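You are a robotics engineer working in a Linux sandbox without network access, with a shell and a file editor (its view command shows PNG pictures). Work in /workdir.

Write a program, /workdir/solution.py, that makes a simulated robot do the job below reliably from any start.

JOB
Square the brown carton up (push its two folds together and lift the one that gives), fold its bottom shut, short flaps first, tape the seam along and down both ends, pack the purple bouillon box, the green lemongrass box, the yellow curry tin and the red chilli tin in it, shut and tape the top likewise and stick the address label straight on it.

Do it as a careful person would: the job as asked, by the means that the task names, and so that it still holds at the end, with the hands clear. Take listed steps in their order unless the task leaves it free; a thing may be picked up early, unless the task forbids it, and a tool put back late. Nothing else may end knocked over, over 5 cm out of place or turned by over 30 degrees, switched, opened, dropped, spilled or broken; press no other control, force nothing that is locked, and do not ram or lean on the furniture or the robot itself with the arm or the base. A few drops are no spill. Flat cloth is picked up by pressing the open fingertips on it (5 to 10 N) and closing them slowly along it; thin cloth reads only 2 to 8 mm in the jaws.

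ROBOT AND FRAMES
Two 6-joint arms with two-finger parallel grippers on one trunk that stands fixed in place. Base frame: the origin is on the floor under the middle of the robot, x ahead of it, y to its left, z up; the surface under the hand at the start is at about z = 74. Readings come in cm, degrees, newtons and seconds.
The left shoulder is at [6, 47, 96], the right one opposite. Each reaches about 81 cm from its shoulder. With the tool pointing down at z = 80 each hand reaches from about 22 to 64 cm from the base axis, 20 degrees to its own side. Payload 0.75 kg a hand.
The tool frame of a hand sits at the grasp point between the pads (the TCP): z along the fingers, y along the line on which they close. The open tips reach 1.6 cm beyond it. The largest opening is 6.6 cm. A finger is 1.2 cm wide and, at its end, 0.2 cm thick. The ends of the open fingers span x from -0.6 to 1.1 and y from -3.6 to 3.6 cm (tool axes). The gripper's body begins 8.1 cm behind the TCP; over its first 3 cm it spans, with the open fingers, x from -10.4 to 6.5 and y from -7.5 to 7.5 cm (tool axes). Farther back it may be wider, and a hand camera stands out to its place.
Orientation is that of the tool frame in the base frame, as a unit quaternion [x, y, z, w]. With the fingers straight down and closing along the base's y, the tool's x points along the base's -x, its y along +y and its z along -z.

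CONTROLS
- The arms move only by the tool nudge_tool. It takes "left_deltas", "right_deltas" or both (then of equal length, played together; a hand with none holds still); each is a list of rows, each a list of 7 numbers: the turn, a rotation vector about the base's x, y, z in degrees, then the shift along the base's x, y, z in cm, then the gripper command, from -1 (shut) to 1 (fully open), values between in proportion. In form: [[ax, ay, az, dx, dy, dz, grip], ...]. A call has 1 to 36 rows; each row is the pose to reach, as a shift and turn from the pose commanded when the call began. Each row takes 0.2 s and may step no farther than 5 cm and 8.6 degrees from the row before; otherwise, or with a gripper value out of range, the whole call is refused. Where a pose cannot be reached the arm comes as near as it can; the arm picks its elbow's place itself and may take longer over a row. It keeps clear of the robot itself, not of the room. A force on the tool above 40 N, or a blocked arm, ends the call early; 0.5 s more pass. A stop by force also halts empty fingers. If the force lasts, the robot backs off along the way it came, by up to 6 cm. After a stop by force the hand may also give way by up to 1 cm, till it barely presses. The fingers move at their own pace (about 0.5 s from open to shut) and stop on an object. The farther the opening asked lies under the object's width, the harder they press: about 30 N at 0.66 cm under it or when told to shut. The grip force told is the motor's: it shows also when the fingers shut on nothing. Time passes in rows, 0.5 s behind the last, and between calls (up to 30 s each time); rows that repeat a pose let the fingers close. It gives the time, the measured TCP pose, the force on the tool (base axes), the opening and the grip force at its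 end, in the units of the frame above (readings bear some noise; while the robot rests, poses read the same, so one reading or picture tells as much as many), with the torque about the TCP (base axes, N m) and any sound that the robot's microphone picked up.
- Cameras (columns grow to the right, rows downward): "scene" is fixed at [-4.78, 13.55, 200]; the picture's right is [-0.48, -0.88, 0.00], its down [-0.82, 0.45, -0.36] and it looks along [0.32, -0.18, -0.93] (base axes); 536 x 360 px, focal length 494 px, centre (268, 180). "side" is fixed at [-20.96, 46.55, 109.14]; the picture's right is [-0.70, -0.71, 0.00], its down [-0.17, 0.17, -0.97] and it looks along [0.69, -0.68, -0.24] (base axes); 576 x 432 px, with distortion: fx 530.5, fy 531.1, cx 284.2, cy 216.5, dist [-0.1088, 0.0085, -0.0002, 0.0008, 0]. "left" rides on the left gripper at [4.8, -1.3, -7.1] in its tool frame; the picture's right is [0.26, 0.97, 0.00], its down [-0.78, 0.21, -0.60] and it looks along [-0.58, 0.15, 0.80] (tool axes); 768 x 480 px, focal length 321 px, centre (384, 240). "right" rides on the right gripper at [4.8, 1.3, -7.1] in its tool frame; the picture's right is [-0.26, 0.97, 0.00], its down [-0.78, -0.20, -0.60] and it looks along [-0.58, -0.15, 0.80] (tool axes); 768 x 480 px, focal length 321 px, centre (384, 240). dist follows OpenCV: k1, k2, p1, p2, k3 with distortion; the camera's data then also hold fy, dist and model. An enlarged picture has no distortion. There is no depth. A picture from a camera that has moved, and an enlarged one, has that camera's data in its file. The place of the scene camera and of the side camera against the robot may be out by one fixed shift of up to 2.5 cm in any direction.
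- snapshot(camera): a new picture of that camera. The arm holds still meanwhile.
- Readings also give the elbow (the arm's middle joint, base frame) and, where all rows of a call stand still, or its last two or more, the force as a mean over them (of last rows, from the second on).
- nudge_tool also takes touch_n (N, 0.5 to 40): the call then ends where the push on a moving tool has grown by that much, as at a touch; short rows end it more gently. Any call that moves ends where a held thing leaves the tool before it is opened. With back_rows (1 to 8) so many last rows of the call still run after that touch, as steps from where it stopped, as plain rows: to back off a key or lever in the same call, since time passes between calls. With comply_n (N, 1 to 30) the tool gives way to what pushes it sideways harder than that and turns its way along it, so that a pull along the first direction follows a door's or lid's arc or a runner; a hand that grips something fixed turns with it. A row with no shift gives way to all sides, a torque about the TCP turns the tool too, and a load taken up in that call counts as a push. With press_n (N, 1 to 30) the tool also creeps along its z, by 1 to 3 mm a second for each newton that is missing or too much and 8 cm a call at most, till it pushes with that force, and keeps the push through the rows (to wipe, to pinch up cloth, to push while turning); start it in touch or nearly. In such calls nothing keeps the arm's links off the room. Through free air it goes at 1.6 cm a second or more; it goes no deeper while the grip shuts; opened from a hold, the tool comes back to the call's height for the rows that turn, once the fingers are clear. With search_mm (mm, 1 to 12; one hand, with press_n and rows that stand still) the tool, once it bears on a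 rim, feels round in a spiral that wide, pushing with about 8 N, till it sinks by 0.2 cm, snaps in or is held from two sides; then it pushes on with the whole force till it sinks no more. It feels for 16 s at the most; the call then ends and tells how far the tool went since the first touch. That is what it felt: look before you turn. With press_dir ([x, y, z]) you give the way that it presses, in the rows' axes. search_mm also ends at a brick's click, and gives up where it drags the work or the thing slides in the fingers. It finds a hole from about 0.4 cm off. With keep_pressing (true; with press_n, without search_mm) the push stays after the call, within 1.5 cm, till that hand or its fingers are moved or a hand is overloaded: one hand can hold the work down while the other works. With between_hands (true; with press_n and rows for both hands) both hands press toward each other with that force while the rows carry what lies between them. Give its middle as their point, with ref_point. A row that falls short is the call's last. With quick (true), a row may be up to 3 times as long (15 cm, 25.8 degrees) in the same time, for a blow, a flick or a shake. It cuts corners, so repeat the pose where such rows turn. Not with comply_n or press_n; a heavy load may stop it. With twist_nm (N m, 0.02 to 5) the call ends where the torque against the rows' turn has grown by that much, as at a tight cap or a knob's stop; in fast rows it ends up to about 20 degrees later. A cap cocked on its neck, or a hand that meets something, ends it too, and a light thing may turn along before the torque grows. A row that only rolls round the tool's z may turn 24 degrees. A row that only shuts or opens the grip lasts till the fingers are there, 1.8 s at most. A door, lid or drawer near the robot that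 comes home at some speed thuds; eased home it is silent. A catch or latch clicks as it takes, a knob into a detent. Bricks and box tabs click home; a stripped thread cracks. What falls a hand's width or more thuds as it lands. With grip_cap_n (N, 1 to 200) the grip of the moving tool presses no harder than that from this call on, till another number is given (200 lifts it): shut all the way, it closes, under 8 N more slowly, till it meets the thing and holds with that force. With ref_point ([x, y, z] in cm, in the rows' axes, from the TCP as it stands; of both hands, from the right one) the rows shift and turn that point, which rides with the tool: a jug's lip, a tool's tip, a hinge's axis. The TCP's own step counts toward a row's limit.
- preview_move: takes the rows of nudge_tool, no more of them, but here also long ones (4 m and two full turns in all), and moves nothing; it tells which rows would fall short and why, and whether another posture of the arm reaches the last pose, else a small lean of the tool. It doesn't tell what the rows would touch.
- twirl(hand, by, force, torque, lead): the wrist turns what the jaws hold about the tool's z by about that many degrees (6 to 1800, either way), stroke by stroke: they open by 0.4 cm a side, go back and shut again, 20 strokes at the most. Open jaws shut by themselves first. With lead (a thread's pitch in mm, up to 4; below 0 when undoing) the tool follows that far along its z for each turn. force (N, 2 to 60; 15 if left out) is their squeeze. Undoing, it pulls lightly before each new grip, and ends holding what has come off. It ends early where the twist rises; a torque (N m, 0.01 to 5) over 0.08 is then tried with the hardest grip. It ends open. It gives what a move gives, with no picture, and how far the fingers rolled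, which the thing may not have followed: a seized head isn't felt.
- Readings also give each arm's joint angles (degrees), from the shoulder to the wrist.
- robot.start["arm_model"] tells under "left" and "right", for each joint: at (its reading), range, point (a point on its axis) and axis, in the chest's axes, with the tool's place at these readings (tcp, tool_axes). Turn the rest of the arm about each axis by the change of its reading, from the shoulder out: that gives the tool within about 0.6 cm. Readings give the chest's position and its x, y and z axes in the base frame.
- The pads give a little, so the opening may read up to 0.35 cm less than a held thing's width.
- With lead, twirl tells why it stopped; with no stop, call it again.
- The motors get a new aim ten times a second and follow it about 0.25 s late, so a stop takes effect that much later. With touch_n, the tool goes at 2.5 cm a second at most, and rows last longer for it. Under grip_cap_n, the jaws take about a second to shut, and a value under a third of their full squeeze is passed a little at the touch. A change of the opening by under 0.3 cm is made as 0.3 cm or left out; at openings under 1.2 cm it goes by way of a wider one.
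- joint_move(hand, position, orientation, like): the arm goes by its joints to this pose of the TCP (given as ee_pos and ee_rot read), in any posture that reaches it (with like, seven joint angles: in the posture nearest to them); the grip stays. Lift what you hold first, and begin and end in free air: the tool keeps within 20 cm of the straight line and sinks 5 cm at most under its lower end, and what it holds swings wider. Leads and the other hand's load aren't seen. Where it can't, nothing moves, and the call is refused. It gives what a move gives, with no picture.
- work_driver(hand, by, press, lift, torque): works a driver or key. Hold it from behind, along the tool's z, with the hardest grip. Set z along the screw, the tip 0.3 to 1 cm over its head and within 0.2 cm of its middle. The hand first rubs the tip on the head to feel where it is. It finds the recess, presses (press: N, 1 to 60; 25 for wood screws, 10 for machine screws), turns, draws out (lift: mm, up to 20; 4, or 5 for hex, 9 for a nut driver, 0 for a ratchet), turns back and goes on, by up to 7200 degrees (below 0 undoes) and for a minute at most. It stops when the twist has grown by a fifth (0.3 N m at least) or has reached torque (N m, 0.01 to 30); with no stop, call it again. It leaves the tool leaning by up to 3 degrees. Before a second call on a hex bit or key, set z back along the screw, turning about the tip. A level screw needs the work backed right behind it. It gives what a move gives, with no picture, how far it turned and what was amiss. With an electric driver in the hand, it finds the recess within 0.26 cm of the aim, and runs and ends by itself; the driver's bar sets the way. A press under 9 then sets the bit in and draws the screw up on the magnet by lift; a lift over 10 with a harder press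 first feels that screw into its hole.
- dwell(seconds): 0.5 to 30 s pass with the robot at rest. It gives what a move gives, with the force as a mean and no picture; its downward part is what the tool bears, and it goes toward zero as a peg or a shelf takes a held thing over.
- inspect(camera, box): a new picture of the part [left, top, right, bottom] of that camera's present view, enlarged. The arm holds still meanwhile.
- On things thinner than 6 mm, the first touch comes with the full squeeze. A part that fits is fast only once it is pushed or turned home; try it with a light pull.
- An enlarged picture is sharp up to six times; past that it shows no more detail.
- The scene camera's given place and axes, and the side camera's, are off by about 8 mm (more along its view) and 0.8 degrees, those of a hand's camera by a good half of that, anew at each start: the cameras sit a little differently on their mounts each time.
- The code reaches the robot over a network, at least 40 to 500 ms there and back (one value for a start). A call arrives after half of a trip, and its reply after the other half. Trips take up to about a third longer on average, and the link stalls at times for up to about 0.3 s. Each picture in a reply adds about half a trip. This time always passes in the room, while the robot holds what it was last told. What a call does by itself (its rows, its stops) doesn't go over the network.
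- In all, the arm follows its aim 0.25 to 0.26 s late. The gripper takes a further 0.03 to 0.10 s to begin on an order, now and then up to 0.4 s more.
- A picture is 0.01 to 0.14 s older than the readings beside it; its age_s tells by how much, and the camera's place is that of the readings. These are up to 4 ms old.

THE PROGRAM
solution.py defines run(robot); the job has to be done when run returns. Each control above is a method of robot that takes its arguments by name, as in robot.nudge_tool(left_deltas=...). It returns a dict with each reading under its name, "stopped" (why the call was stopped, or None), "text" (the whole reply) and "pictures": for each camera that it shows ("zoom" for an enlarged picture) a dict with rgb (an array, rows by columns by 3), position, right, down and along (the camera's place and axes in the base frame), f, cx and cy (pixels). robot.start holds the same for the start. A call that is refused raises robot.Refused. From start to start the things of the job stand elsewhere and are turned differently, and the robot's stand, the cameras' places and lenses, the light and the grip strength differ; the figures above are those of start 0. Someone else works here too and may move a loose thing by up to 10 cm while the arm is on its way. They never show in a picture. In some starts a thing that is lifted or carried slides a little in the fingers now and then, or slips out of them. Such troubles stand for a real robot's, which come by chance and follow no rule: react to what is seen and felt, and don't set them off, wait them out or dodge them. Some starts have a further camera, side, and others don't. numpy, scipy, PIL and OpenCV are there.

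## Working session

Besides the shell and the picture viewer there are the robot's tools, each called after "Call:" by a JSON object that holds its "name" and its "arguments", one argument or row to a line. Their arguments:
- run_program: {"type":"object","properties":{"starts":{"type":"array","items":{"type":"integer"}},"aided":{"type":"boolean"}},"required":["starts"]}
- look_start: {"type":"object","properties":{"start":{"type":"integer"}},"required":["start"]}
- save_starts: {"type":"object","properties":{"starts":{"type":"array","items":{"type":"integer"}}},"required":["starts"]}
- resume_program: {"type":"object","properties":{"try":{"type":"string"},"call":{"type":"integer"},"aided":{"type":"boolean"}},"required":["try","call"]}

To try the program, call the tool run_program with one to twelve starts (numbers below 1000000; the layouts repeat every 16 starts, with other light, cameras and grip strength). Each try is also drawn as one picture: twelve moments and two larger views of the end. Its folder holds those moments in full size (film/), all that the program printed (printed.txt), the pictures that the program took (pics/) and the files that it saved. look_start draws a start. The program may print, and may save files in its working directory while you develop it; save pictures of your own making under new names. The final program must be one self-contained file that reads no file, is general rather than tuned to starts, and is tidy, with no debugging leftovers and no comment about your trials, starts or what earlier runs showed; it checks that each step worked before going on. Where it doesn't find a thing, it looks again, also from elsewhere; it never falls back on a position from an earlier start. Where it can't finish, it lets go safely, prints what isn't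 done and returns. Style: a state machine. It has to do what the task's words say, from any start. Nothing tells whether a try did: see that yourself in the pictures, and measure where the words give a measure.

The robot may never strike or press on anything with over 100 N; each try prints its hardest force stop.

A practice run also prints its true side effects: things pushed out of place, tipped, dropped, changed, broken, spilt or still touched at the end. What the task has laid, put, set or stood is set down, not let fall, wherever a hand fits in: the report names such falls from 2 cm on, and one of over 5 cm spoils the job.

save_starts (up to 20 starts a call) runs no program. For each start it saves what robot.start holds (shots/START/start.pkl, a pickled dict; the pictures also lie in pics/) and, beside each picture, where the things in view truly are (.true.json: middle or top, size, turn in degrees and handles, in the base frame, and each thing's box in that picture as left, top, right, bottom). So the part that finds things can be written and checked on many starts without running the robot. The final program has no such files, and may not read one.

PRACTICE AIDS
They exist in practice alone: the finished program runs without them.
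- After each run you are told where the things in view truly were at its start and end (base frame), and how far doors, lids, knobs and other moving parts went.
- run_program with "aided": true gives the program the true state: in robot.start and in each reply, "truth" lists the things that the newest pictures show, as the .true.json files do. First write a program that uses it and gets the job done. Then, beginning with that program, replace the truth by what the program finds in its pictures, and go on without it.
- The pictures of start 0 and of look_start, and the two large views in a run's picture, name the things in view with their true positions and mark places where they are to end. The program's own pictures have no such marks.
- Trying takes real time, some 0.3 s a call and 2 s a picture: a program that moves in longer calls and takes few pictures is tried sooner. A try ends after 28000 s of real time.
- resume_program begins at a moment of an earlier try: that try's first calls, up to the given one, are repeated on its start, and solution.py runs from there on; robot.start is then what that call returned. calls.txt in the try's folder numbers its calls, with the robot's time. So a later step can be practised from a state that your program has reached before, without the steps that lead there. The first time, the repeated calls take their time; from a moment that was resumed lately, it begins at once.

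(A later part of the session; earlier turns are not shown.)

Call:
{"name": "run_program", "arguments": {
  "starts": [89,91,76,77,78,80],
  "aided": true
}}

```text
start 89: the program ran to its end; ended at 656 s after 528 calls; force stops 0; side effects: none; picture: runs/133_start89/film.png
truly, at the start (base frame, cm): brown carton middle [48.3, -12.5, 74.2], turned -102.0 degrees; purple bouillon box middle [27.0, -9.3, 75.6], turned -124.0 degrees; brown carton inside top [43.9, -11.6, 81.8], turned -102.0 degrees; green lemongrass box middle [29.4, 8.9, 75.7], turned 153.0 degrees; yellow curry tin middle [44.8, 7.2, 75.9], turned -115.0 degrees; red chilli tin middle [36.9, 17.5, 75.8], turned 82.0 degrees; address label middle [56.7, 9.0, 81.5], turned -103.0 degrees; brown carton back bottom flap middle [36.5, -25.3, 75.1], turned to 0.0 degrees (shut 90.0, open 0.0); brown carton front bottom flap middle [39.6, -10.6, 74.2], turned to 0.0 degrees (shut 90.0, open 0.0); brown carton left bottom flap middle [40.7, -7.3, 74.8], turned to 0.0 degrees (shut 90.0, open 0.0); brown carton back wall middle [45.2, -27.2, 75.1], turned to 178.0 degrees (shut 90.0, open 0.0); brown carton right bottom flap middle [36.1, -28.8, 74.4], turned to -0.0 degrees (shut 90.0, open 0.0); brown carton left wall middle [49.0, -9.1, 74.8], turned to 2.0 degrees (shut 90.0, open 0.0); brown carton right wall middle [44.4, -30.6, 74.4], turned to 2.0 degrees (shut 90.0, open 0.0); brown carton back top flap middle [53.9, -29.0, 75.1], turned to 0.0 degrees (shut 90.0, open 0.0); brown carton front top flap middle [57.0, -14.3, 74.2], turned to 0.0 degrees (shut 90.0, open 0.0)
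truly, at the end (base frame, cm): brown carton middle [33.6, -17.6, 86.6], turned -45.0 degrees; purple bouillon box middle [28.0, 18.1, 75.6], turned -180.0 degrees; brown carton inside top [39.0, -12.1, 91.1], turned -45.0 degrees; green lemongrass box middle [29.4, 8.9, 75.7], turned 153.0 degrees; yellow curry tin middle [44.8, 7.2, 75.9], turned -115.0 degrees; red chilli tin middle [36.9, 17.5, 75.8], turned 82.0 degrees; address label middle [56.7, 9.0, 81.5], turned -103.0 degrees; wooden leg middle [36.1, -68.2, 78.0], turned -90.0 degrees; wooden leg middle [36.1, -73.8, 78.0], turned -90.0 degrees; wooden leg middle [36.1, -79.4, 78.0], turned -90.0 degrees; thumb nut middle [29.1, -66.3, 74.6], turned -90.0 degrees; thumb nut middle [29.1, -71.9, 74.6], turned -90.0 degrees; wooden leg middle [36.1, -85.0, 78.0], turned -90.0 degrees; thumb nut middle [29.1, -77.5, 74.6], turned -90.0 degrees; green dip pot middle [26.2, 52.2, 75.8], turned -90.0 degrees; snuffer lid middle [27.1, -85.4, 75.1], turned -90.0 degrees
truly, parts that move: brown carton back bottom flap turns from 90 (shut) to 0 (open) degrees: 0 at the start, -26.4 to 90.4 on the way, 53.3 at the end; brown carton front bottom flap turns from 90 (shut) to 0 (open) degrees: 0 at the start, -1.5 to 90.3 on the way, 53.2 at the end; brown carton left bottom flap turns from 90 (shut) to 0 (open) degrees: 0 at the start, 0 to 146.2 on the way, 88.8 at the end; brown carton back wall turns from 90 (shut) to 0 (open) degrees: 178 at the start, 45 to 178 on the way, 92.6 at the end; brown carton right bottom flap turns from 90 (shut) to 0 (open) degrees: -0 at the start, -0.7 to 154.8 on the way, 93.6 at the end; brown carton left wall turns from 90 (shut) to 0 (open) degrees: 2 at the start, 2 to 135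 on the way, 87.4 at the end; brown carton right wall turns from 90 (shut) to 0 (open) degrees: 2 at the start, 2 to 135 on the way, 87.4 at the end; brown carton back top flap turns from 90 (shut) to 0 (open) degrees: 0 at the start, 0 to 1.7 on the way, 0.6 at the end
tape: stopped in row 6 (right hand): the held thing left the tool; the commanded pose is now the measured one
while letting go: TEST DROP 0
fetch_gun: did not find the tape gun
fetch_gun: did not find the tape gun
fetch_gun: did not find the tape gun
fetch_gun: did not find the tape gun
fetch_gun: did not find the tape gun
fetch_gun: did not find the tape gun
Not done: tape its bottom, pack the goods, fold its top, tape its top, stick the label on, put the gun back.

start 91: the program ran to its end; ended at 1186 s after 842 calls; force stops 0; side effects: none; picture: runs/133_start91/film.png
truly, at the start (base frame, cm): purple bouillon box middle [36.1, 9.2, 75.6], turned -2.0 degrees; brown carton inside top [32.5, -11.6, 81.8], turned -75.0 degrees; green lemongrass box middle [32.8, 19.5, 75.7], turned -74.0 degrees; yellow curry tin middle [52.4, 10.1, 75.9], turned -25.0 degrees; red chilli tin middle [51.6, 21.8, 75.8], turned 17.0 degrees; address label middle [63.4, 15.3, 81.5], turned -101.0 degrees; green dip pot middle [31.2, 57.2, 75.8], turned -90.0 degrees; brown carton left bottom flap middle [27.8, -9.2, 74.8], turned to 0.0 degrees (shut 90.0, open 0.0); brown carton left wall middle [36.0, -7.1, 74.8], turned to 2.0 degrees (shut 90.0, open 0.0); brown carton front bottom flap middle [28.3, -12.7, 74.2], turned to 0.0 degrees (shut 90.0, open 0.0); brown carton back bottom flap middle [32.1, -27.2, 75.1], turned to 0.0 degrees (shut 90.0, open 0.0); brown carton back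 wall middle [40.7, -25.0, 75.1], turned to 178.0 degrees (shut 90.0, open 0.0); brown carton left top flap middle [44.2, -4.9, 74.8], turned to 0.0 degrees (shut 90.0, open 0.0); brown carton front top flap middle [45.5, -8.2, 74.2], turned to 0.0 degrees (shut 90.0, open 0.0); broth cup lid middle [38.4, 53.0, 75.4], turned -90.0 degrees; brown carton right bottom flap middle [33.3, -30.5, 74.4], turned to -0.0 degrees (shut 90.0, open 0.0)
truly, at the end (base frame, cm): brown carton middle [47.1, -7.6, 79.2], turned -43.0 degrees; purple bouillon box middle [44.7, -10.6, 76.3], turned -38.0 degrees; brown carton inside top [41.9, -13.3, 74.8], turned -43.0 degrees; green lemongrass box middle [39.9, -15.6, 76.4], turned -42.0 degrees; yellow curry tin middle [45.2, -10.2, 79.8], turned 57.0 degrees; red chilli tin middle [40.5, -16.5, 79.9], turned 107.0 degrees; address label middle [44.7, -11.6, 84.5], turned -132.0 degrees; wooden leg middle [41.1, -68.8, 78.0], turned -90.0 degrees; wooden leg middle [41.1, -74.4, 78.0], turned -90.0 degrees; wooden leg middle [41.1, -63.2, 78.0], turned -90.0 degrees; wooden leg middle [41.1, -80.0, 78.0], turned -90.0 degrees; thumb nut middle [34.1, -66.9, 74.6], turned -90.0 degrees; thumb nut middle [34.1, -72.5, 74.6], turned -90.0 degrees; thumb nut middle [34.1, -61.3, 74.6], turned -90.0 degrees; snuffer lid middle [32.1, -80.4, 75.1], turned -90.0 degrees; broth cup lid middle [38.4, 53.0, 75.4], turned -90.0 degrees
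truly, parts that move: brown carton left bottom flap turns from 90 (shut) to 0 (open) degrees: 0 at the start, 0 to 155.5 on the way, 89.7 at the end; brown carton left wall turns from 90 (shut) to 0 (open) degrees: 2 at the start, 2 to 135 on the way, 87.5 at the end; brown carton front bottom flap turns from 90 (shut) to 0 (open) degrees: 0 at the start, -1.5 to 90.3 on the way, 90 at the end; brown carton back bottom flap turns from 90 (shut) to 0 (open) degrees: 0 at the start, -26.2 to 90.5 on the way, 90 at the end; brown carton back wall turns from 90 (shut) to 0 (open) degrees: 178 at the start, 45 to 178 on the way, 92.5 at the end; brown carton left top flap turns from 90 (shut) to 0 (open) degrees: 0 at the start, 0 to 149.6 on the way, 90 at the end; brown carton front top flap turns from 90 (shut) to 0 (open) degrees: 0 at the start, -52 to 90.4 on the way, 90.3 at the end; brown carton right bottom flap turns from 90 (shut) to 0 (open) degrees: -0 at the start, -0.7 to 158.3 on the way, 89.7 at the end
tape: the tape does not stick to the wall
while letting go: TEST DROP 3
TEST SLIDE [ 0.6 -0.1  0.2]
The carton is packed, taped and labelled.

start 76: the program ran to its end; ended at 1264 s after 861 calls; force stops 0; side effects: st leg tipped; st leg was pushed out of place; st leg was pushed out of place; yellow curry tin was let fall 4 cm into its place; picture: runs/133_start76/film.png
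truly, at the start (base frame, cm): brown carton middle [44.7, -16.9, 74.2], turned -100.0 degrees; purple bouillon box middle [27.9, 3.5, 75.6], turned -11.0 degrees; brown carton inside top [40.3, -16.2, 81.8], turned -100.0 degrees; green lemongrass box middle [28.2, 14.9, 75.7], turned -58.0 degrees; yellow curry tin middle [42.8, 2.9, 75.9], turned -108.0 degrees; red chilli tin middle [41.8, 12.6, 75.8], turned 168.0 degrees; address label middle [52.9, 11.5, 81.5], turned -93.0 degrees; brown carton back bottom flap middle [33.4, -30.3, 75.1], turned to 0.0 degrees (shut 90.0, open 0.0); brown carton front bottom flap middle [35.9, -15.5, 74.2], turned to 0.0 degrees (shut 90.0, open 0.0); brown carton back wall middle [42.2, -31.7, 75.1], turned to 178.0 degrees (shut 90.0, open 0.0); brown carton right bottom flap middle [33.2, -33.8, 74.4], turned to -0.0 degrees (shut 90.0, open 0.0); brown carton left bottom flap middle [36.9, -12.1, 74.8], turned to 0.0 degrees (shut 90.0, open 0.0); brown carton right wall middle [41.6, -35.2, 74.4], turned to 2.0 degrees (shut 90.0, open 0.0); brown carton left wall middle [45.2, -13.5, 74.8], turned to 2.0 degrees (shut 90.0, open 0.0); label feeder middle [55.5, 11.3, 77.7], turned -93.0 degrees; blue toothpick holder middle [26.2, 28.5, 76.9], turned -90.0 degrees
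truly, at the end (base frame, cm): brown carton middle [44.4, -8.0, 79.2], turned -44.0 degrees; purple bouillon box middle [38.6, -8.0, 76.3], turned 145.0 degrees; brown carton inside top [39.1, -13.5, 74.8], turned -44.0 degrees; green lemongrass box middle [37.7, -16.6, 76.4], turned 136.0 degrees; yellow curry tin middle [45.3, -14.9, 77.3], turned 55.0 degrees; red chilli tin middle [37.8, -16.9, 79.9], turned 64.0 degrees; address label middle [52.9, 11.5, 81.5], turned -93.0 degrees; wooden leg middle [34.9, -72.8, 78.0], turned -25.0 degrees; red tape gun middle [37.1, -66.4, 77.2], turned 177.0 degrees; wooden leg middle [36.1, -79.4, 78.0], turned -90.0 degrees; wooden leg middle [36.1, -85.0, 78.0], turned -90.0 degrees; thumb nut middle [29.1, -77.5, 74.6], turned -90.0 degrees; wooden leg middle [39.9, -77.9, 75.0], turned -139.0 degrees; green dip pot middle [26.2, 52.2, 75.8], turned -90.0 degrees; snuffer lid middle [27.1, -85.4, 75.1], turned -90.0 degrees; steel drip dish middle [49.6, -68.5, 75.0], turned -90.0 degrees
truly, parts that move: brown carton back bottom flap turns from 90 (shut) to 0 (open) degrees: 0 at the start, -17.5 to 90.4 on the way, 90 at the end; brown carton front bottom flap turns from 90 (shut) to 0 (open) degrees: 0 at the start, -1.9 to 90.4 on the way, 90 at the end; brown carton back wall turns from 90 (shut) to 0 (open) degrees: 178 at the start, 45 to 178 on the way, 92.5 at the end; brown carton right bottom flap turns from 90 (shut) to 0 (open) degrees: -0 at the start, -0.9 to 156.5 on the way, 89.7 at the end; brown carton left bottom flap turns from 90 (shut) to 0 (open) degrees: 0 at the start, 0 to 154 on the way, 89.7 at the end; brown carton right wall turns from 90 (shut) to 0 (open) degrees: 2 at the start,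 2 to 88.4 on the way, 87.5 at the end; brown carton left wall turns from 90 (shut) to 0 (open) degrees: 2 at the start, 2 to 135 on the way, 87.5 at the end; brown carton back top flap turns from 90 (shut) to 0 (open) degrees: 0 at the start, -53.5 to 1.7 on the way, -26.2 at the end
return_gun: TEST DROP 1
find_gun: no way to get at the fallen gun
find_gun: no way to get at the fallen gun
find_gun: no way to get at the fallen gun
find_gun: no way to get at the fallen gun
TEST SLIDE [-2. -6.  0.]
short_flaps: a short flap does not stay down
short_flaps: a short flap does not stay down
short_flaps: a short flap does not stay down
short_flaps: a short flap does not stay down
short_flaps: a short flap does not stay down
short_flaps: a short flap does not stay down
Not done: fold its top, tape its top, stick the label on, put the gun back.

start 77: the program ran to its end; ended at 1190 s after 858 calls; force stops 0; side effects: none; picture: runs/133_start77/film.png
truly, at the start (base frame, cm): brown carton middle [42.7, -23.6, 74.2], turned -82.0 degrees; purple bouillon box middle [33.8, -0.9, 75.6], turned 157.0 degrees; brown carton inside top [38.3, -24.2, 81.8], turned -82.0 degrees; green lemongrass box middle [32.9, 10.7, 75.7], turned -48.0 degrees; yellow curry tin middle [44.5, -6.1, 75.9], turned -116.0 degrees; red chilli tin middle [52.9, 10.4, 75.8], turned -53.0 degrees; address label middle [61.4, 6.8, 81.5], turned -93.0 degrees; brown carton front bottom flap middle [33.9, -24.9, 74.2], turned to 0.0 degrees (shut 90.0, open 0.0); brown carton left bottom flap middle [33.8, -21.4, 74.8], turned to 0.0 degrees (shut 90.0, open 0.0); brown carton back bottom flap middle [36.1, -39.7, 75.1], turned to 0.0 degrees (shut 90.0, open 0.0);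 brown carton left wall middle [42.2, -20.1, 74.8], turned to 2.0 degrees (shut 90.0, open 0.0); brown carton back wall middle [44.9, -38.4, 75.1], turned to 178.0 degrees (shut 90.0, open 0.0); brown carton right bottom flap middle [37.0, -43.1, 74.4], turned to -0.0 degrees (shut 90.0, open 0.0); brown carton right wall middle [45.4, -41.9, 74.4], turned to 2.0 degrees (shut 90.0, open 0.0); brown carton left top flap middle [50.6, -18.9, 74.8], turned to 0.0 degrees (shut 90.0, open 0.0); brown carton front top flap middle [51.5, -22.3, 74.2], turned to 0.0 degrees (shut 90.0, open 0.0)
truly, at the end (base frame, cm): brown carton middle [47.4, -8.1, 79.2], turned -42.0 degrees; purple bouillon box middle [45.2, -10.8, 76.3], turned 144.0 degrees; brown carton inside top [42.3, -13.8, 74.8], turned -42.0 degrees; green lemongrass box middle [39.8, -16.1, 76.4], turned -44.0 degrees; yellow curry tin middle [45.4, -10.1, 79.8], turned 65.0 degrees; red chilli tin middle [40.1, -16.5, 79.9], turned 48.0 degrees; address label middle [45.0, -12.0, 84.5], turned -131.0 degrees; wooden leg middle [41.1, -73.2, 78.0], turned -90.0 degrees; wooden leg middle [41.1, -78.8, 78.0], turned -90.0 degrees; thumb nut middle [34.1, -71.3, 74.6], turned -90.0 degrees; thumb nut middle [34.1, -76.9, 74.6], turned -90.0 degrees; wooden leg middle [41.1, -84.4, 78.0], turned -90.0 degrees; thumb nut middle [34.1, -82.5, 74.6], turned -90.0 degrees; wooden leg middle [41.1, -90.0, 78.0], turned -90.0 degrees; green dip pot middle [31.2, 47.2, 75.8], turned -90.0 degrees; snuffer lid middle [32.1, -90.4, 75.1], turned -90.0 degrees
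truly, parts that move: brown carton front bottom flap turns from 90 (shut) to 0 (open) degrees: 0 at the start, -1.5 to 90.3 on the way, 90 at the end; brown carton left bottom flap turns from 90 (shut) to 0 (open) degrees: 0 at the start, 0 to 151 on the way, 89.7 at the end; brown carton back bottom flap turns from 90 (shut) to 0 (open) degrees: 0 at the start, -26.6 to 90.4 on the way, 90 at the end; brown carton left wall turns from 90 (shut) to 0 (open) degrees: 2 at the start, 2 to 135 on the way, 87.5 at the end; brown carton back wall turns from 90 (shut) to 0 (open) degrees: 178 at the start, 45 to 178 on the way, 92.5 at the end; brown carton right bottom flap turns from 90 (shut) to 0 (open) degrees: -0 at the start, -0.4 to 159.2 on the way, 89.7 at the end; brown carton right wall turns from 90 (shut) to 0 (open) degrees: 2 at the start, 2 to 88.4 on the way, 87.5 at the end; brown carton left top flap turns from 90 (shut) to 0 (open) degrees: 0 at the start, 0 to 139 on the way, 90.5 at the end
return_gun: TEST DROP 4
find_gun: no way to get at the fallen gun
find_gun: no way to get at the fallen gun
find_gun: no way to get at the fallen gun
find_gun: no way to get at the fallen gun
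TEST SLIDE [ 6. -6. 10.]
The carton is packed, taped and labelled.

start 78: the program ran to its end; ended at 1223 s after 852 calls; force stops 0; side effects: none; picture: runs/133_start78/film.png
truly, at the start (base frame, cm): brown carton middle [45.7, -15.0, 74.2], turned -107.0 degrees; purple bouillon box middle [33.1, 17.8, 75.6], turned -164.0 degrees; brown carton inside top [41.4, -13.7, 81.8], turned -107.0 degrees; green lemongrass box middle [38.8, 5.1, 75.7], turned -9.0 degrees; yellow curry tin middle [50.1, 3.6, 75.9], turned 94.0 degrees; red chilli tin middle [54.8, 19.6, 75.8], turned -161.0 degrees; address label middle [59.1, 6.7, 81.5], turned -92.0 degrees; brown carton back bottom flap middle [32.9, -26.8, 75.1], turned to 0.0 degrees (shut 90.0, open 0.0); brown carton back wall middle [41.4, -29.3, 75.1], turned to 178.0 degrees (shut 90.0, open 0.0); brown carton front bottom flap middle [37.2, -12.4, 74.2], turned to 0.0 degrees (shut 90.0, open 0.0); brown carton left bottom flap middle [38.6, -9.2, 74.8], turned to 0.0 degrees (shut 90.0, open 0.0); brown carton left wall middle [46.7, -11.6, 74.8], turned to 2.0 degrees (shut 90.0, open 0.0); blue toothpick holder middle [31.2, 33.5, 76.9], turned -90.0 degrees; brown carton back top flap middle [49.9, -31.9, 75.1], turned to 0.0 degrees (shut 90.0, open 0.0); brown carton front top flap middle [54.2, -17.5, 74.2], turned to 0.0 degrees (shut 90.0, open 0.0); brown carton left top flap middle [54.8, -14.0, 74.8], turned to 0.0 degrees (shut 90.0, open 0.0)
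truly, at the end (base frame, cm): brown carton middle [46.1, -8.3, 79.2], turned -45.0 degrees; purple bouillon box middle [44.6, -11.0, 76.3], turned 138.0 degrees; brown carton inside top [40.7, -13.7, 74.8], turned -45.0 degrees; green lemongrass box middle [38.3, -15.9, 76.4], turned 135.0 degrees; yellow curry tin middle [44.1, -10.4, 79.8], turned -150.0 degrees; red chilli tin middle [38.9, -16.9, 79.9], turned 92.0 degrees; address label middle [43.4, -12.1, 84.5], turned -135.0 degrees; wooden leg middle [41.1, -68.8, 78.0], turned -90.0 degrees; wooden leg middle [41.1, -74.4, 78.0], turned -90.0 degrees; wooden leg middle [41.1, -63.2, 78.0], turned -90.0 degrees; wooden leg middle [41.1, -80.0, 78.0], turned -90.0 degrees; thumb nut middle [34.1, -66.9, 74.6], turned -90.0 degrees; thumb nut middle [34.1, -72.5, 74.6], turned -90.0 degrees; green dip pot middle [31.2, 57.2, 75.8], turned -90.0 degrees; thumb nut middle [34.1, -61.3, 74.6], turned -90.0 degrees; snuffer lid middle [32.1, -80.4, 75.1], turned -90.0 degrees
truly, parts that move: brown carton back bottom flap turns from 90 (shut) to 0 (open) degrees: 0 at the start, -26.7 to 90.4 on the way, 90 at the end; brown carton back wall turns from 90 (shut) to 0 (open) degrees: 178 at the start, 45 to 178 on the way, 92.5 at the end; brown carton front bottom flap turns from 90 (shut) to 0 (open) degrees: 0 at the start, -1.5 to 90.3 on the way, 90 at the end; brown carton left bottom flap turns from 90 (shut) to 0 (open) degrees: 0 at the start, 0 to 151.9 on the way, 89.7 at the end; brown carton left wall turns from 90 (shut) to 0 (open) degrees: 2 at the start, 2 to 135 on the way, 87.5 at the end; brown carton back top flap turns from 90 (shut) to 0 (open) degrees: 0 at the start, -52.8 to 90.4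 on the way, 90.3 at the end; brown carton front top flap turns from 90 (shut) to 0 (open) degrees: 0 at the start, -52.1 to 90.4 on the way, 90.4 at the end; brown carton left top flap turns from 90 (shut) to 0 (open) degrees: 0 at the start, 0 to 156.5 on the way, 93.4 at the end
return_gun: TEST DROP 1
TEST SLIDE [-0.1  0.1 -1.8]
check_tape: the tape does not cover the seam and both ends
The carton is packed, taped and labelled.

start 80: the program ran to its end; ended at 1234 s after 970 calls; force stops 0; side effects: none; picture: runs/133_start80/film.png
truly, at the start (base frame, cm): brown carton middle [40.5, -16.9, 74.2], turned -94.0 degrees; purple bouillon box middle [26.2, 4.3, 75.6], turned 63.0 degrees; brown carton inside top [36.1, -16.6, 81.8], turned -94.0 degrees; green lemongrass box middle [30.8, 15.3, 75.7], turned -166.0 degrees; yellow curry tin middle [44.7, 1.9, 75.9], turned -104.0 degrees; red chilli tin middle [35.7, 1.9, 75.8], turned -130.0 degrees; address label middle [54.2, 8.5, 81.5], turned -88.0 degrees; brown carton back wall middle [39.4, -31.9, 75.1], turned to 178.0 degrees (shut 90.0, open 0.0); brown carton left wall middle [40.8, -13.4, 74.8], turned to 2.0 degrees (shut 90.0, open 0.0); brown carton back bottom flap middle [30.5, -31.2, 75.1], turned to 0.0 degrees (shut 90.0, open 0.0); brown carton front bottom flap middle [31.7, -16.2, 74.2], turned to 0.0 degrees (shut 90.0, open 0.0); brown carton left bottom flap middle [32.4, -12.8, 74.8], turned to 0.0 degrees (shut 90.0, open 0.0); brown carton back top flap middle [48.2, -32.6, 75.1], turned to 0.0 degrees (shut 90.0, open 0.0); brown carton right wall middle [39.1, -35.4, 74.4], turned to 2.0 degrees (shut 90.0, open 0.0); brown carton front top flap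 middle [49.4, -17.6, 74.2], turned to 0.0 degrees (shut 90.0, open 0.0); brown carton left top flap middle [49.3, -14.1, 74.8], turned to 0.0 degrees (shut 90.0, open 0.0)
truly, at the end (base frame, cm): brown carton middle [45.4, -8.1, 79.2], turned -41.0 degrees; purple bouillon box middle [42.9, -10.5, 76.3], turned 147.0 degrees; brown carton inside top [40.3, -13.9, 74.8], turned -41.0 degrees; green lemongrass box middle [38.3, -16.4, 76.4], turned -41.0 degrees; yellow curry tin middle [43.7, -10.6, 79.8], turned -23.0 degrees; red chilli tin middle [38.6, -16.5, 79.9], turned -163.0 degrees; address label middle [54.2, 8.5, 81.5], turned -88.0 degrees; wooden leg middle [36.1, -68.2, 78.0], turned -90.0 degrees; wooden leg middle [36.1, -73.8, 78.0], turned -90.0 degrees; wooden leg middle [36.1, -79.4, 78.0], turned -90.0 degrees; thumb nut middle [29.1, -66.3, 74.6], turned -90.0 degrees; thumb nut middle [29.1, -71.9, 74.6], turned -90.0 degrees; wooden leg middle [36.1, -85.0, 78.0], turned -90.0 degrees; green dip pot middle [26.2, 52.2, 75.8], turned -90.0 degrees; steel drip dish middle [49.6, -68.5, 75.0], turned -90.0 degrees; broth cup lid middle [33.4, 48.0, 75.4], turned -90.0 degrees
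truly, parts that move: brown carton back wall turns from 90 (shut) to 0 (open) degrees: 178 at the start, 45 to 178 on the way, 92.6 at the end; brown carton left wall turns from 90 (shut) to 0 (open) degrees: 2 at the start, 2 to 135 on the way, 87.4 at the end; brown carton back bottom flap turns from 90 (shut) to 0 (open) degrees: 0 at the start, -18.5 to 90.5 on the way, 90 at the end; brown carton front bottom flap turns from 90 (shut) to 0 (open) degrees: 0 at the start, -1.2 to 90.4 on the way, 90 at the end; brown carton left bottom flap turns from 90 (shut) to 0 (open) degrees: 0 at the start, 0 to 153.6 on the way, 89.7 at the end; brown carton back top flap turns from 90 (shut) to 0 (open) degrees: 0 at the start, -52.6 to 90.5 on the way, 53.3 at the end; brown carton right wall turns from 90 (shut) to 0 (open) degrees: 2 at the start, 2 to 88.3 on the way, 87.4 at the end; brown carton front top flap turns from 90 (shut) to 0 (open) degrees: 0 at the start, -51.8 to 90.4 on the way, 53.3 at the end
short_flaps: a short flap does not stay down
return_gun: TEST DROP 3
find_gun: no way to get at the fallen gun
find_gun: no way to get at the fallen gun
find_gun: no way to get at the fallen gun
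find_gun: no way to get at the fallen gun
TEST SLIDE [-4.  0. 10.]
fetch_gun: did not find the tape gun
fetch_gun: did not find the tape gun
fetch_gun: did not find the tape gun
fetch_gun: did not find the tape gun
fetch_gun: did not find the tape gun
fetch_gun: did not find the tape gun
Not done: tape its top, stick the label on, put the gun back.
```

```bash
cd /workdir && ls runs | tail -20 && wc -l src/*.py && for s in 89 80 77 76; do echo "--- $s"; grep '^!!\|^==\|STOP' runs/133_start$s/log.txt | cut -c1-170 | head -70; done
```

```text
130_start87
131_start87
132_start88
132_start89
132_start90
132_start91
132_start92
132_start93
132_start94
132_start95
132_start96
132_start97
132_start98
132_start99
133_start76
133_start77
133_start78
133_start80
133_start89
133_start91
   165 src/p1_geometry.py
   340 src/p2_arms.py
   276 src/p3_vision.py
   240 src/p4_things.py
   243 src/p5_bench.py
   922 src/p6_job.py
  2186 total
--- 89
== survey at call None t 0 cpu 1
== calibrate at call 2 t 5 cpu 1
== take_stock at call 64 t 86 cpu 5
== make_room at call 64 t 86 cpu 5
== make_room at call 98 t 119 cpu 11
== stand_up at call 98 t 119 cpu 12
== square at call 131 t 170 cpu 12
== short_flaps at call 149 t 215 cpu 13
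190 269s short_flaps:1644 nudge L28 tip[33 -8.1 88.2] lag[-0.2 0.5 -1.5] a2 F[-2 4 1] w2.33 STOP stopped in row 26 (left hand): the held thing left the tool; the commande
191 271s short_flaps:1644 nudge L10 tip[33 -8.3 89.1] lag[-0.2 0.7 -2.4] a3 F[0 -2 0] w2.18 STOP stopped in row 7 (left hand): the held thing left the tool; the commanded
192 273s short_flaps:1644 nudge L10 tip[33.1 -8.3 89.1] lag[-0.3 0.7 -2.4] a3 F[4 -9 3] w2.19 STOP stopped in row 7 (left hand): the held thing left the tool; the command
198 282s short_flaps:1649 nudge L4 tip[33 -8 88.4] lag[-0.2 0.4 -1.8] a2 F[2 -4 3] w2.40 STOP stopped in row 3 (left hand): the held thing left the tool; the commanded po
== long_flaps at call 202 t 293 cpu 16
== fetch_gun at call 224 t 324 cpu 17
== hang_gun at call 235 t 341 cpu 18
== tape at call 239 t 345 cpu 18
242 348s roll:1798<tape:1841 nudge R6 tip[58.5 -27.9 107 ] lag[0.1 -0.1 0.4] a1 F[4 0 2] w0.00 M[-19 12 9] | heard: thud STOP stopped in row 6 (right hand): the held thin
!! tape: stopped in row 6 (right hand): the held thing left the tool; the commanded pose is now the measured one
!! while letting go: TEST DROP 0
== find_gun at call 255 t 371 cpu 18
== hold_shut at call 268 t 384 cpu 20
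== fetch_gun at call 274 t 393 cpu 21
!! fetch_gun: did not find the tape gun
== find_gun at call 297 t 414 cpu 22
== hold_shut at call 310 t 427 cpu 25
== fetch_gun at call 315 t 435 cpu 25
!! fetch_gun: did not find the tape gun
== find_gun at call 338 t 456 cpu 26
== hold_shut at call 351 t 470 cpu 28
== fetch_gun at call 356 t 478 cpu 28
!! fetch_gun: did not find the tape gun
== find_gun at call 379 t 498 cpu 29
== hold_shut at call 392 t 512 cpu 31
== fetch_gun at call 397 t 520 cpu 32
!! fetch_gun: did not find the tape gun
== find_gun at call 420 t 540 cpu 32
== hold_shut at call 433 t 554 cpu 34
== fetch_gun at call 438 t 562 cpu 35
!! fetch_gun: did not find the tape gun
== find_gun at call 461 t 582 cpu 36
== hold_shut at call 474 t 596 cpu 38
== fetch_gun at call 479 t 605 cpu 38
!! fetch_gun: did not find the tape gun
== find_gun at call 502 t 625 cpu 39
== hold_shut at call 515 t 638 cpu 42
!! Not done: tape its bottom, pack the goods, fold its top, tape its top, stick the label on, put the gun back.
--- 80
== survey at call None t 0 cpu 0
== calibrate at call 3 t 6 cpu 1
== take_stock at call 63 t 84 cpu 5
== make_room at call 63 t 84 cpu 6
== make_room at call 100 t 118 cpu 7
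== make_room at call 124 t 145 cpu 9
== make_room at call 139 t 160 cpu 10
== stand_up at call 139 t 160 cpu 10
== square at call 173 t 210 cpu 11
== short_flaps at call 192 t 257 cpu 11
!! short_flaps: a short flap does not stay down
== short_flaps at call 253 t 343 cpu 15
== long_flaps at call 282 t 392 cpu 18
== fetch_gun at call 315 t 436 cpu 20
== hang_gun at call 326 t 454 cpu 20
== tape at call 330 t 458 cpu 20
== return_gun at call 367 t 516 cpu 21
!! return_gun: TEST DROP 3
== find_gun at call 378 t 537 cpu 21
!! find_gun: no way to get at the fallen gun
== find_gun at call 386 t 542 cpu 23
!! find_gun: no way to get at the fallen gun
== find_gun at call 394 t 546 cpu 24
!! find_gun: no way to get at the fallen gun
== find_gun at call 402 t 551 cpu 25
!! find_gun: no way to get at the fallen gun
== find_gun at call 410 t 555 cpu 26
== check_tape at call 410 t 555 cpu 26
== turn_over at call 421 t 568 cpu 27
== open_top at call 434 t 594 cpu 27
== pack at call 471 t 647 cpu 29
== pack at call 497 t 677 cpu 32
== pack at call 533 t 721 cpu 35
== pack at call 557 t 752 cpu 38
== pack at call 587 t 788 cpu 39
!! TEST SLIDE [-4.  0. 10.]
== pack at call 628 t 835 cpu 42
== pack at call 657 t 869 cpu 43
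== pack at call 682 t 899 cpu 45
== short_flaps at call 712 t 938 cpu 48
== long_flaps at call 757 t 1003 cpu 50
== fetch_gun at call 779 t 1039 cpu 52
!! fetch_gun: did not find the tape gun
== find_gun at call 802 t 1060 cpu 53
== hold_shut at call 802 t 1060 cpu 53
== fetch_gun at call 810 t 1070 cpu 54
!! fetch_gun: did not find the tape gun
== find_gun at call 833 t 1091 cpu 54
== hold_shut at call 833 t 1091 cpu 55
== fetch_gun at call 840 t 1101 cpu 55
!! fetch_gun: did not find the tape gun
== find_gun at call 864 t 1123 cpu 56
== hold_shut at call 864 t 1123 cpu 56
== fetch_gun at call 872 t 1133 cpu 56
!! fetch_gun: did not find the tape gun
== find_gun at call 895 t 1155 cpu 57
== hold_shut at call 895 t 1155 cpu 57
== fetch_gun at call 902 t 1164 cpu 58
!! fetch_gun: did not find the tape gun
== find_gun at call 925 t 1185 cpu 58
== hold_shut at call 925 t 1185 cpu 59
== fetch_gun at call 932 t 1194 cpu 59
!! fetch_gun: did not find the tape gun
== find_gun at call 955 t 1216 cpu 60
== hold_shut at call 955 t 1216 cpu 60
!! Not done: tape its top, stick the label on, put the gun back.
--- 77
== survey at call None t 0 cpu 0
== calibrate at call 2 t 5 cpu 1
== take_stock at call 63 t 84 cpu 5
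== make_room at call 63 t 84 cpu 5
== make_room at call 100 t 132 cpu 21
== make_room at call 127 t 168 cpu 27
== make_room at call 142 t 183 cpu 29
== stand_up at call 142 t 183 cpu 29
== square at call 176 t 234 cpu 30
== short_flaps at call 194 t 279 cpu 30
228 328s short_flaps:1649 nudge L4 tip[30.6 -9.6 87.8] lag[0 0.1 -1.1] a1 F[2 -3 -0] w2.29 STOP stopped in row 2 (left hand): the held thing left the tool; the commanded 
== long_flaps at call 232 t 340 cpu 33
== fetch_gun at call 253 t 368 cpu 34
== hang_gun at call 264 t 388 cpu 35
== tape at call 274 t 399 cpu 35
== return_gun at call 306 t 452 cpu 36
!! return_gun: TEST DROP 4
== find_gun at call 317 t 476 cpu 36
!! find_gun: no way to get at the fallen gun
== find_gun at call 325 t 482 cpu 39
!! find_gun: no way to get at the fallen gun
== find_gun at call 333 t 487 cpu 41
!! find_gun: no way to get at the fallen gun
== find_gun at call 341 t 492 cpu 43
!! find_gun: no way to get at the fallen gun
== find_gun at call 349 t 498 cpu 45
== check_tape at call 349 t 498 cpu 46
== turn_over at call 362 t 512 cpu 46
== open_top at call 377 t 541 cpu 47
== pack at call 413 t 591 cpu 49
!! TEST SLIDE [ 6. -6. 10.]
== pack at call 457 t 638 cpu 53
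== pack at call 483 t 669 cpu 56
== pack at call 517 t 711 cpu 59
== pack at call 541 t 740 cpu 61
== pack at call 571 t 777 cpu 62
== pack at call 599 t 809 cpu 63
== pack at call 628 t 851 cpu 71
== pack at call 652 t 879 cpu 72
== short_flaps at call 683 t 916 cpu 72
== long_flaps at call 730 t 982 cpu 75
== fetch_gun at call 752 t 1016 cpu 77
== hang_gun at call 763 t 1034 cpu 77
== tape at call 773 t 1045 cpu 77
== return_gun at call 805 t 1097 cpu 78
== find_gun at call 812 t 1122 cpu 78
== check_tape at call 813 t 1125 cpu 79
== stick_label at call 826 t 1140 cpu 79
== check_label at call 856 t 1189 cpu 80
!! The carton is packed, taped and labelled.
--- 76
== survey at call None t 0 cpu 1
== calibrate at call 2 t 5 cpu 1
== take_stock at call 63 t 90 cpu 5
== make_room at call 63 t 90 cpu 5
== make_room at call 102 t 128 cpu 7
== make_room at call 118 t 144 cpu 8
== stand_up at call 118 t 144 cpu 9
== square at call 152 t 199 cpu 9
== short_flaps at call 170 t 247 cpu 10
201 295s short_flaps:1649 nudge L4 tip[32.1 -9.9 87.4] lag[-0.2 0.1 -0.7] a1 F[-4 8 -1] w2.21 STOP stopped in row 3 (left hand): the held thing left the tool; the command
== long_flaps at call 205 t 306 cpu 13
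== fetch_gun at call 239 t 352 cpu 15
== hang_gun at call 250 t 375 cpu 15
== tape at call 254 t 379 cpu 15
== return_gun at call 286 t 434 cpu 16
!! return_gun: TEST DROP 1
== find_gun at call 297 t 456 cpu 16
!! find_gun: no way to get at the fallen gun
== find_gun at call 305 t 462 cpu 19
!! find_gun: no way to get at the fallen gun
== find_gun at call 313 t 469 cpu 22
!! find_gun: no way to get at the fallen gun
== find_gun at call 321 t 476 cpu 26
!! find_gun: no way to get at the fallen gun
== find_gun at call 329 t 483 cpu 28
== check_tape at call 329 t 483 cpu 29
== turn_over at call 342 t 499 cpu 29
== open_top at call 355 t 526 cpu 30
== pack at call 391 t 582 cpu 32
== pack at call 425 t 628 cpu 35
== pack at call 447 t 657 cpu 38
== pack at call 478 t 697 cpu 39
!! TEST SLIDE [-2. -6.  0.]
== pack at call 527 t 758 cpu 44
== pack at call 551 t 788 cpu 45
== short_flaps at call 581 t 827 cpu 46
!! short_flaps: a short flap does not stay down
== short_flaps at call 649 t 926 cpu 49
!! short_flaps: a short flap does not stay down
== short_flaps at call 687 t 988 cpu 52
!! short_flaps: a short flap does not stay down
== short_flaps at call 728 t 1055 cpu 53
!! short_flaps: a short flap does not stay down
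== short_flaps at call 775 t 1128 cpu 55
!! short_flaps: a short flap does not stay down
== short_flaps at call 811 t 1187 cpu 56
!! short_flaps: a short flap does not stay down
!! Not done: fold its top, tape its top, stick the label on, put the gun back.
```

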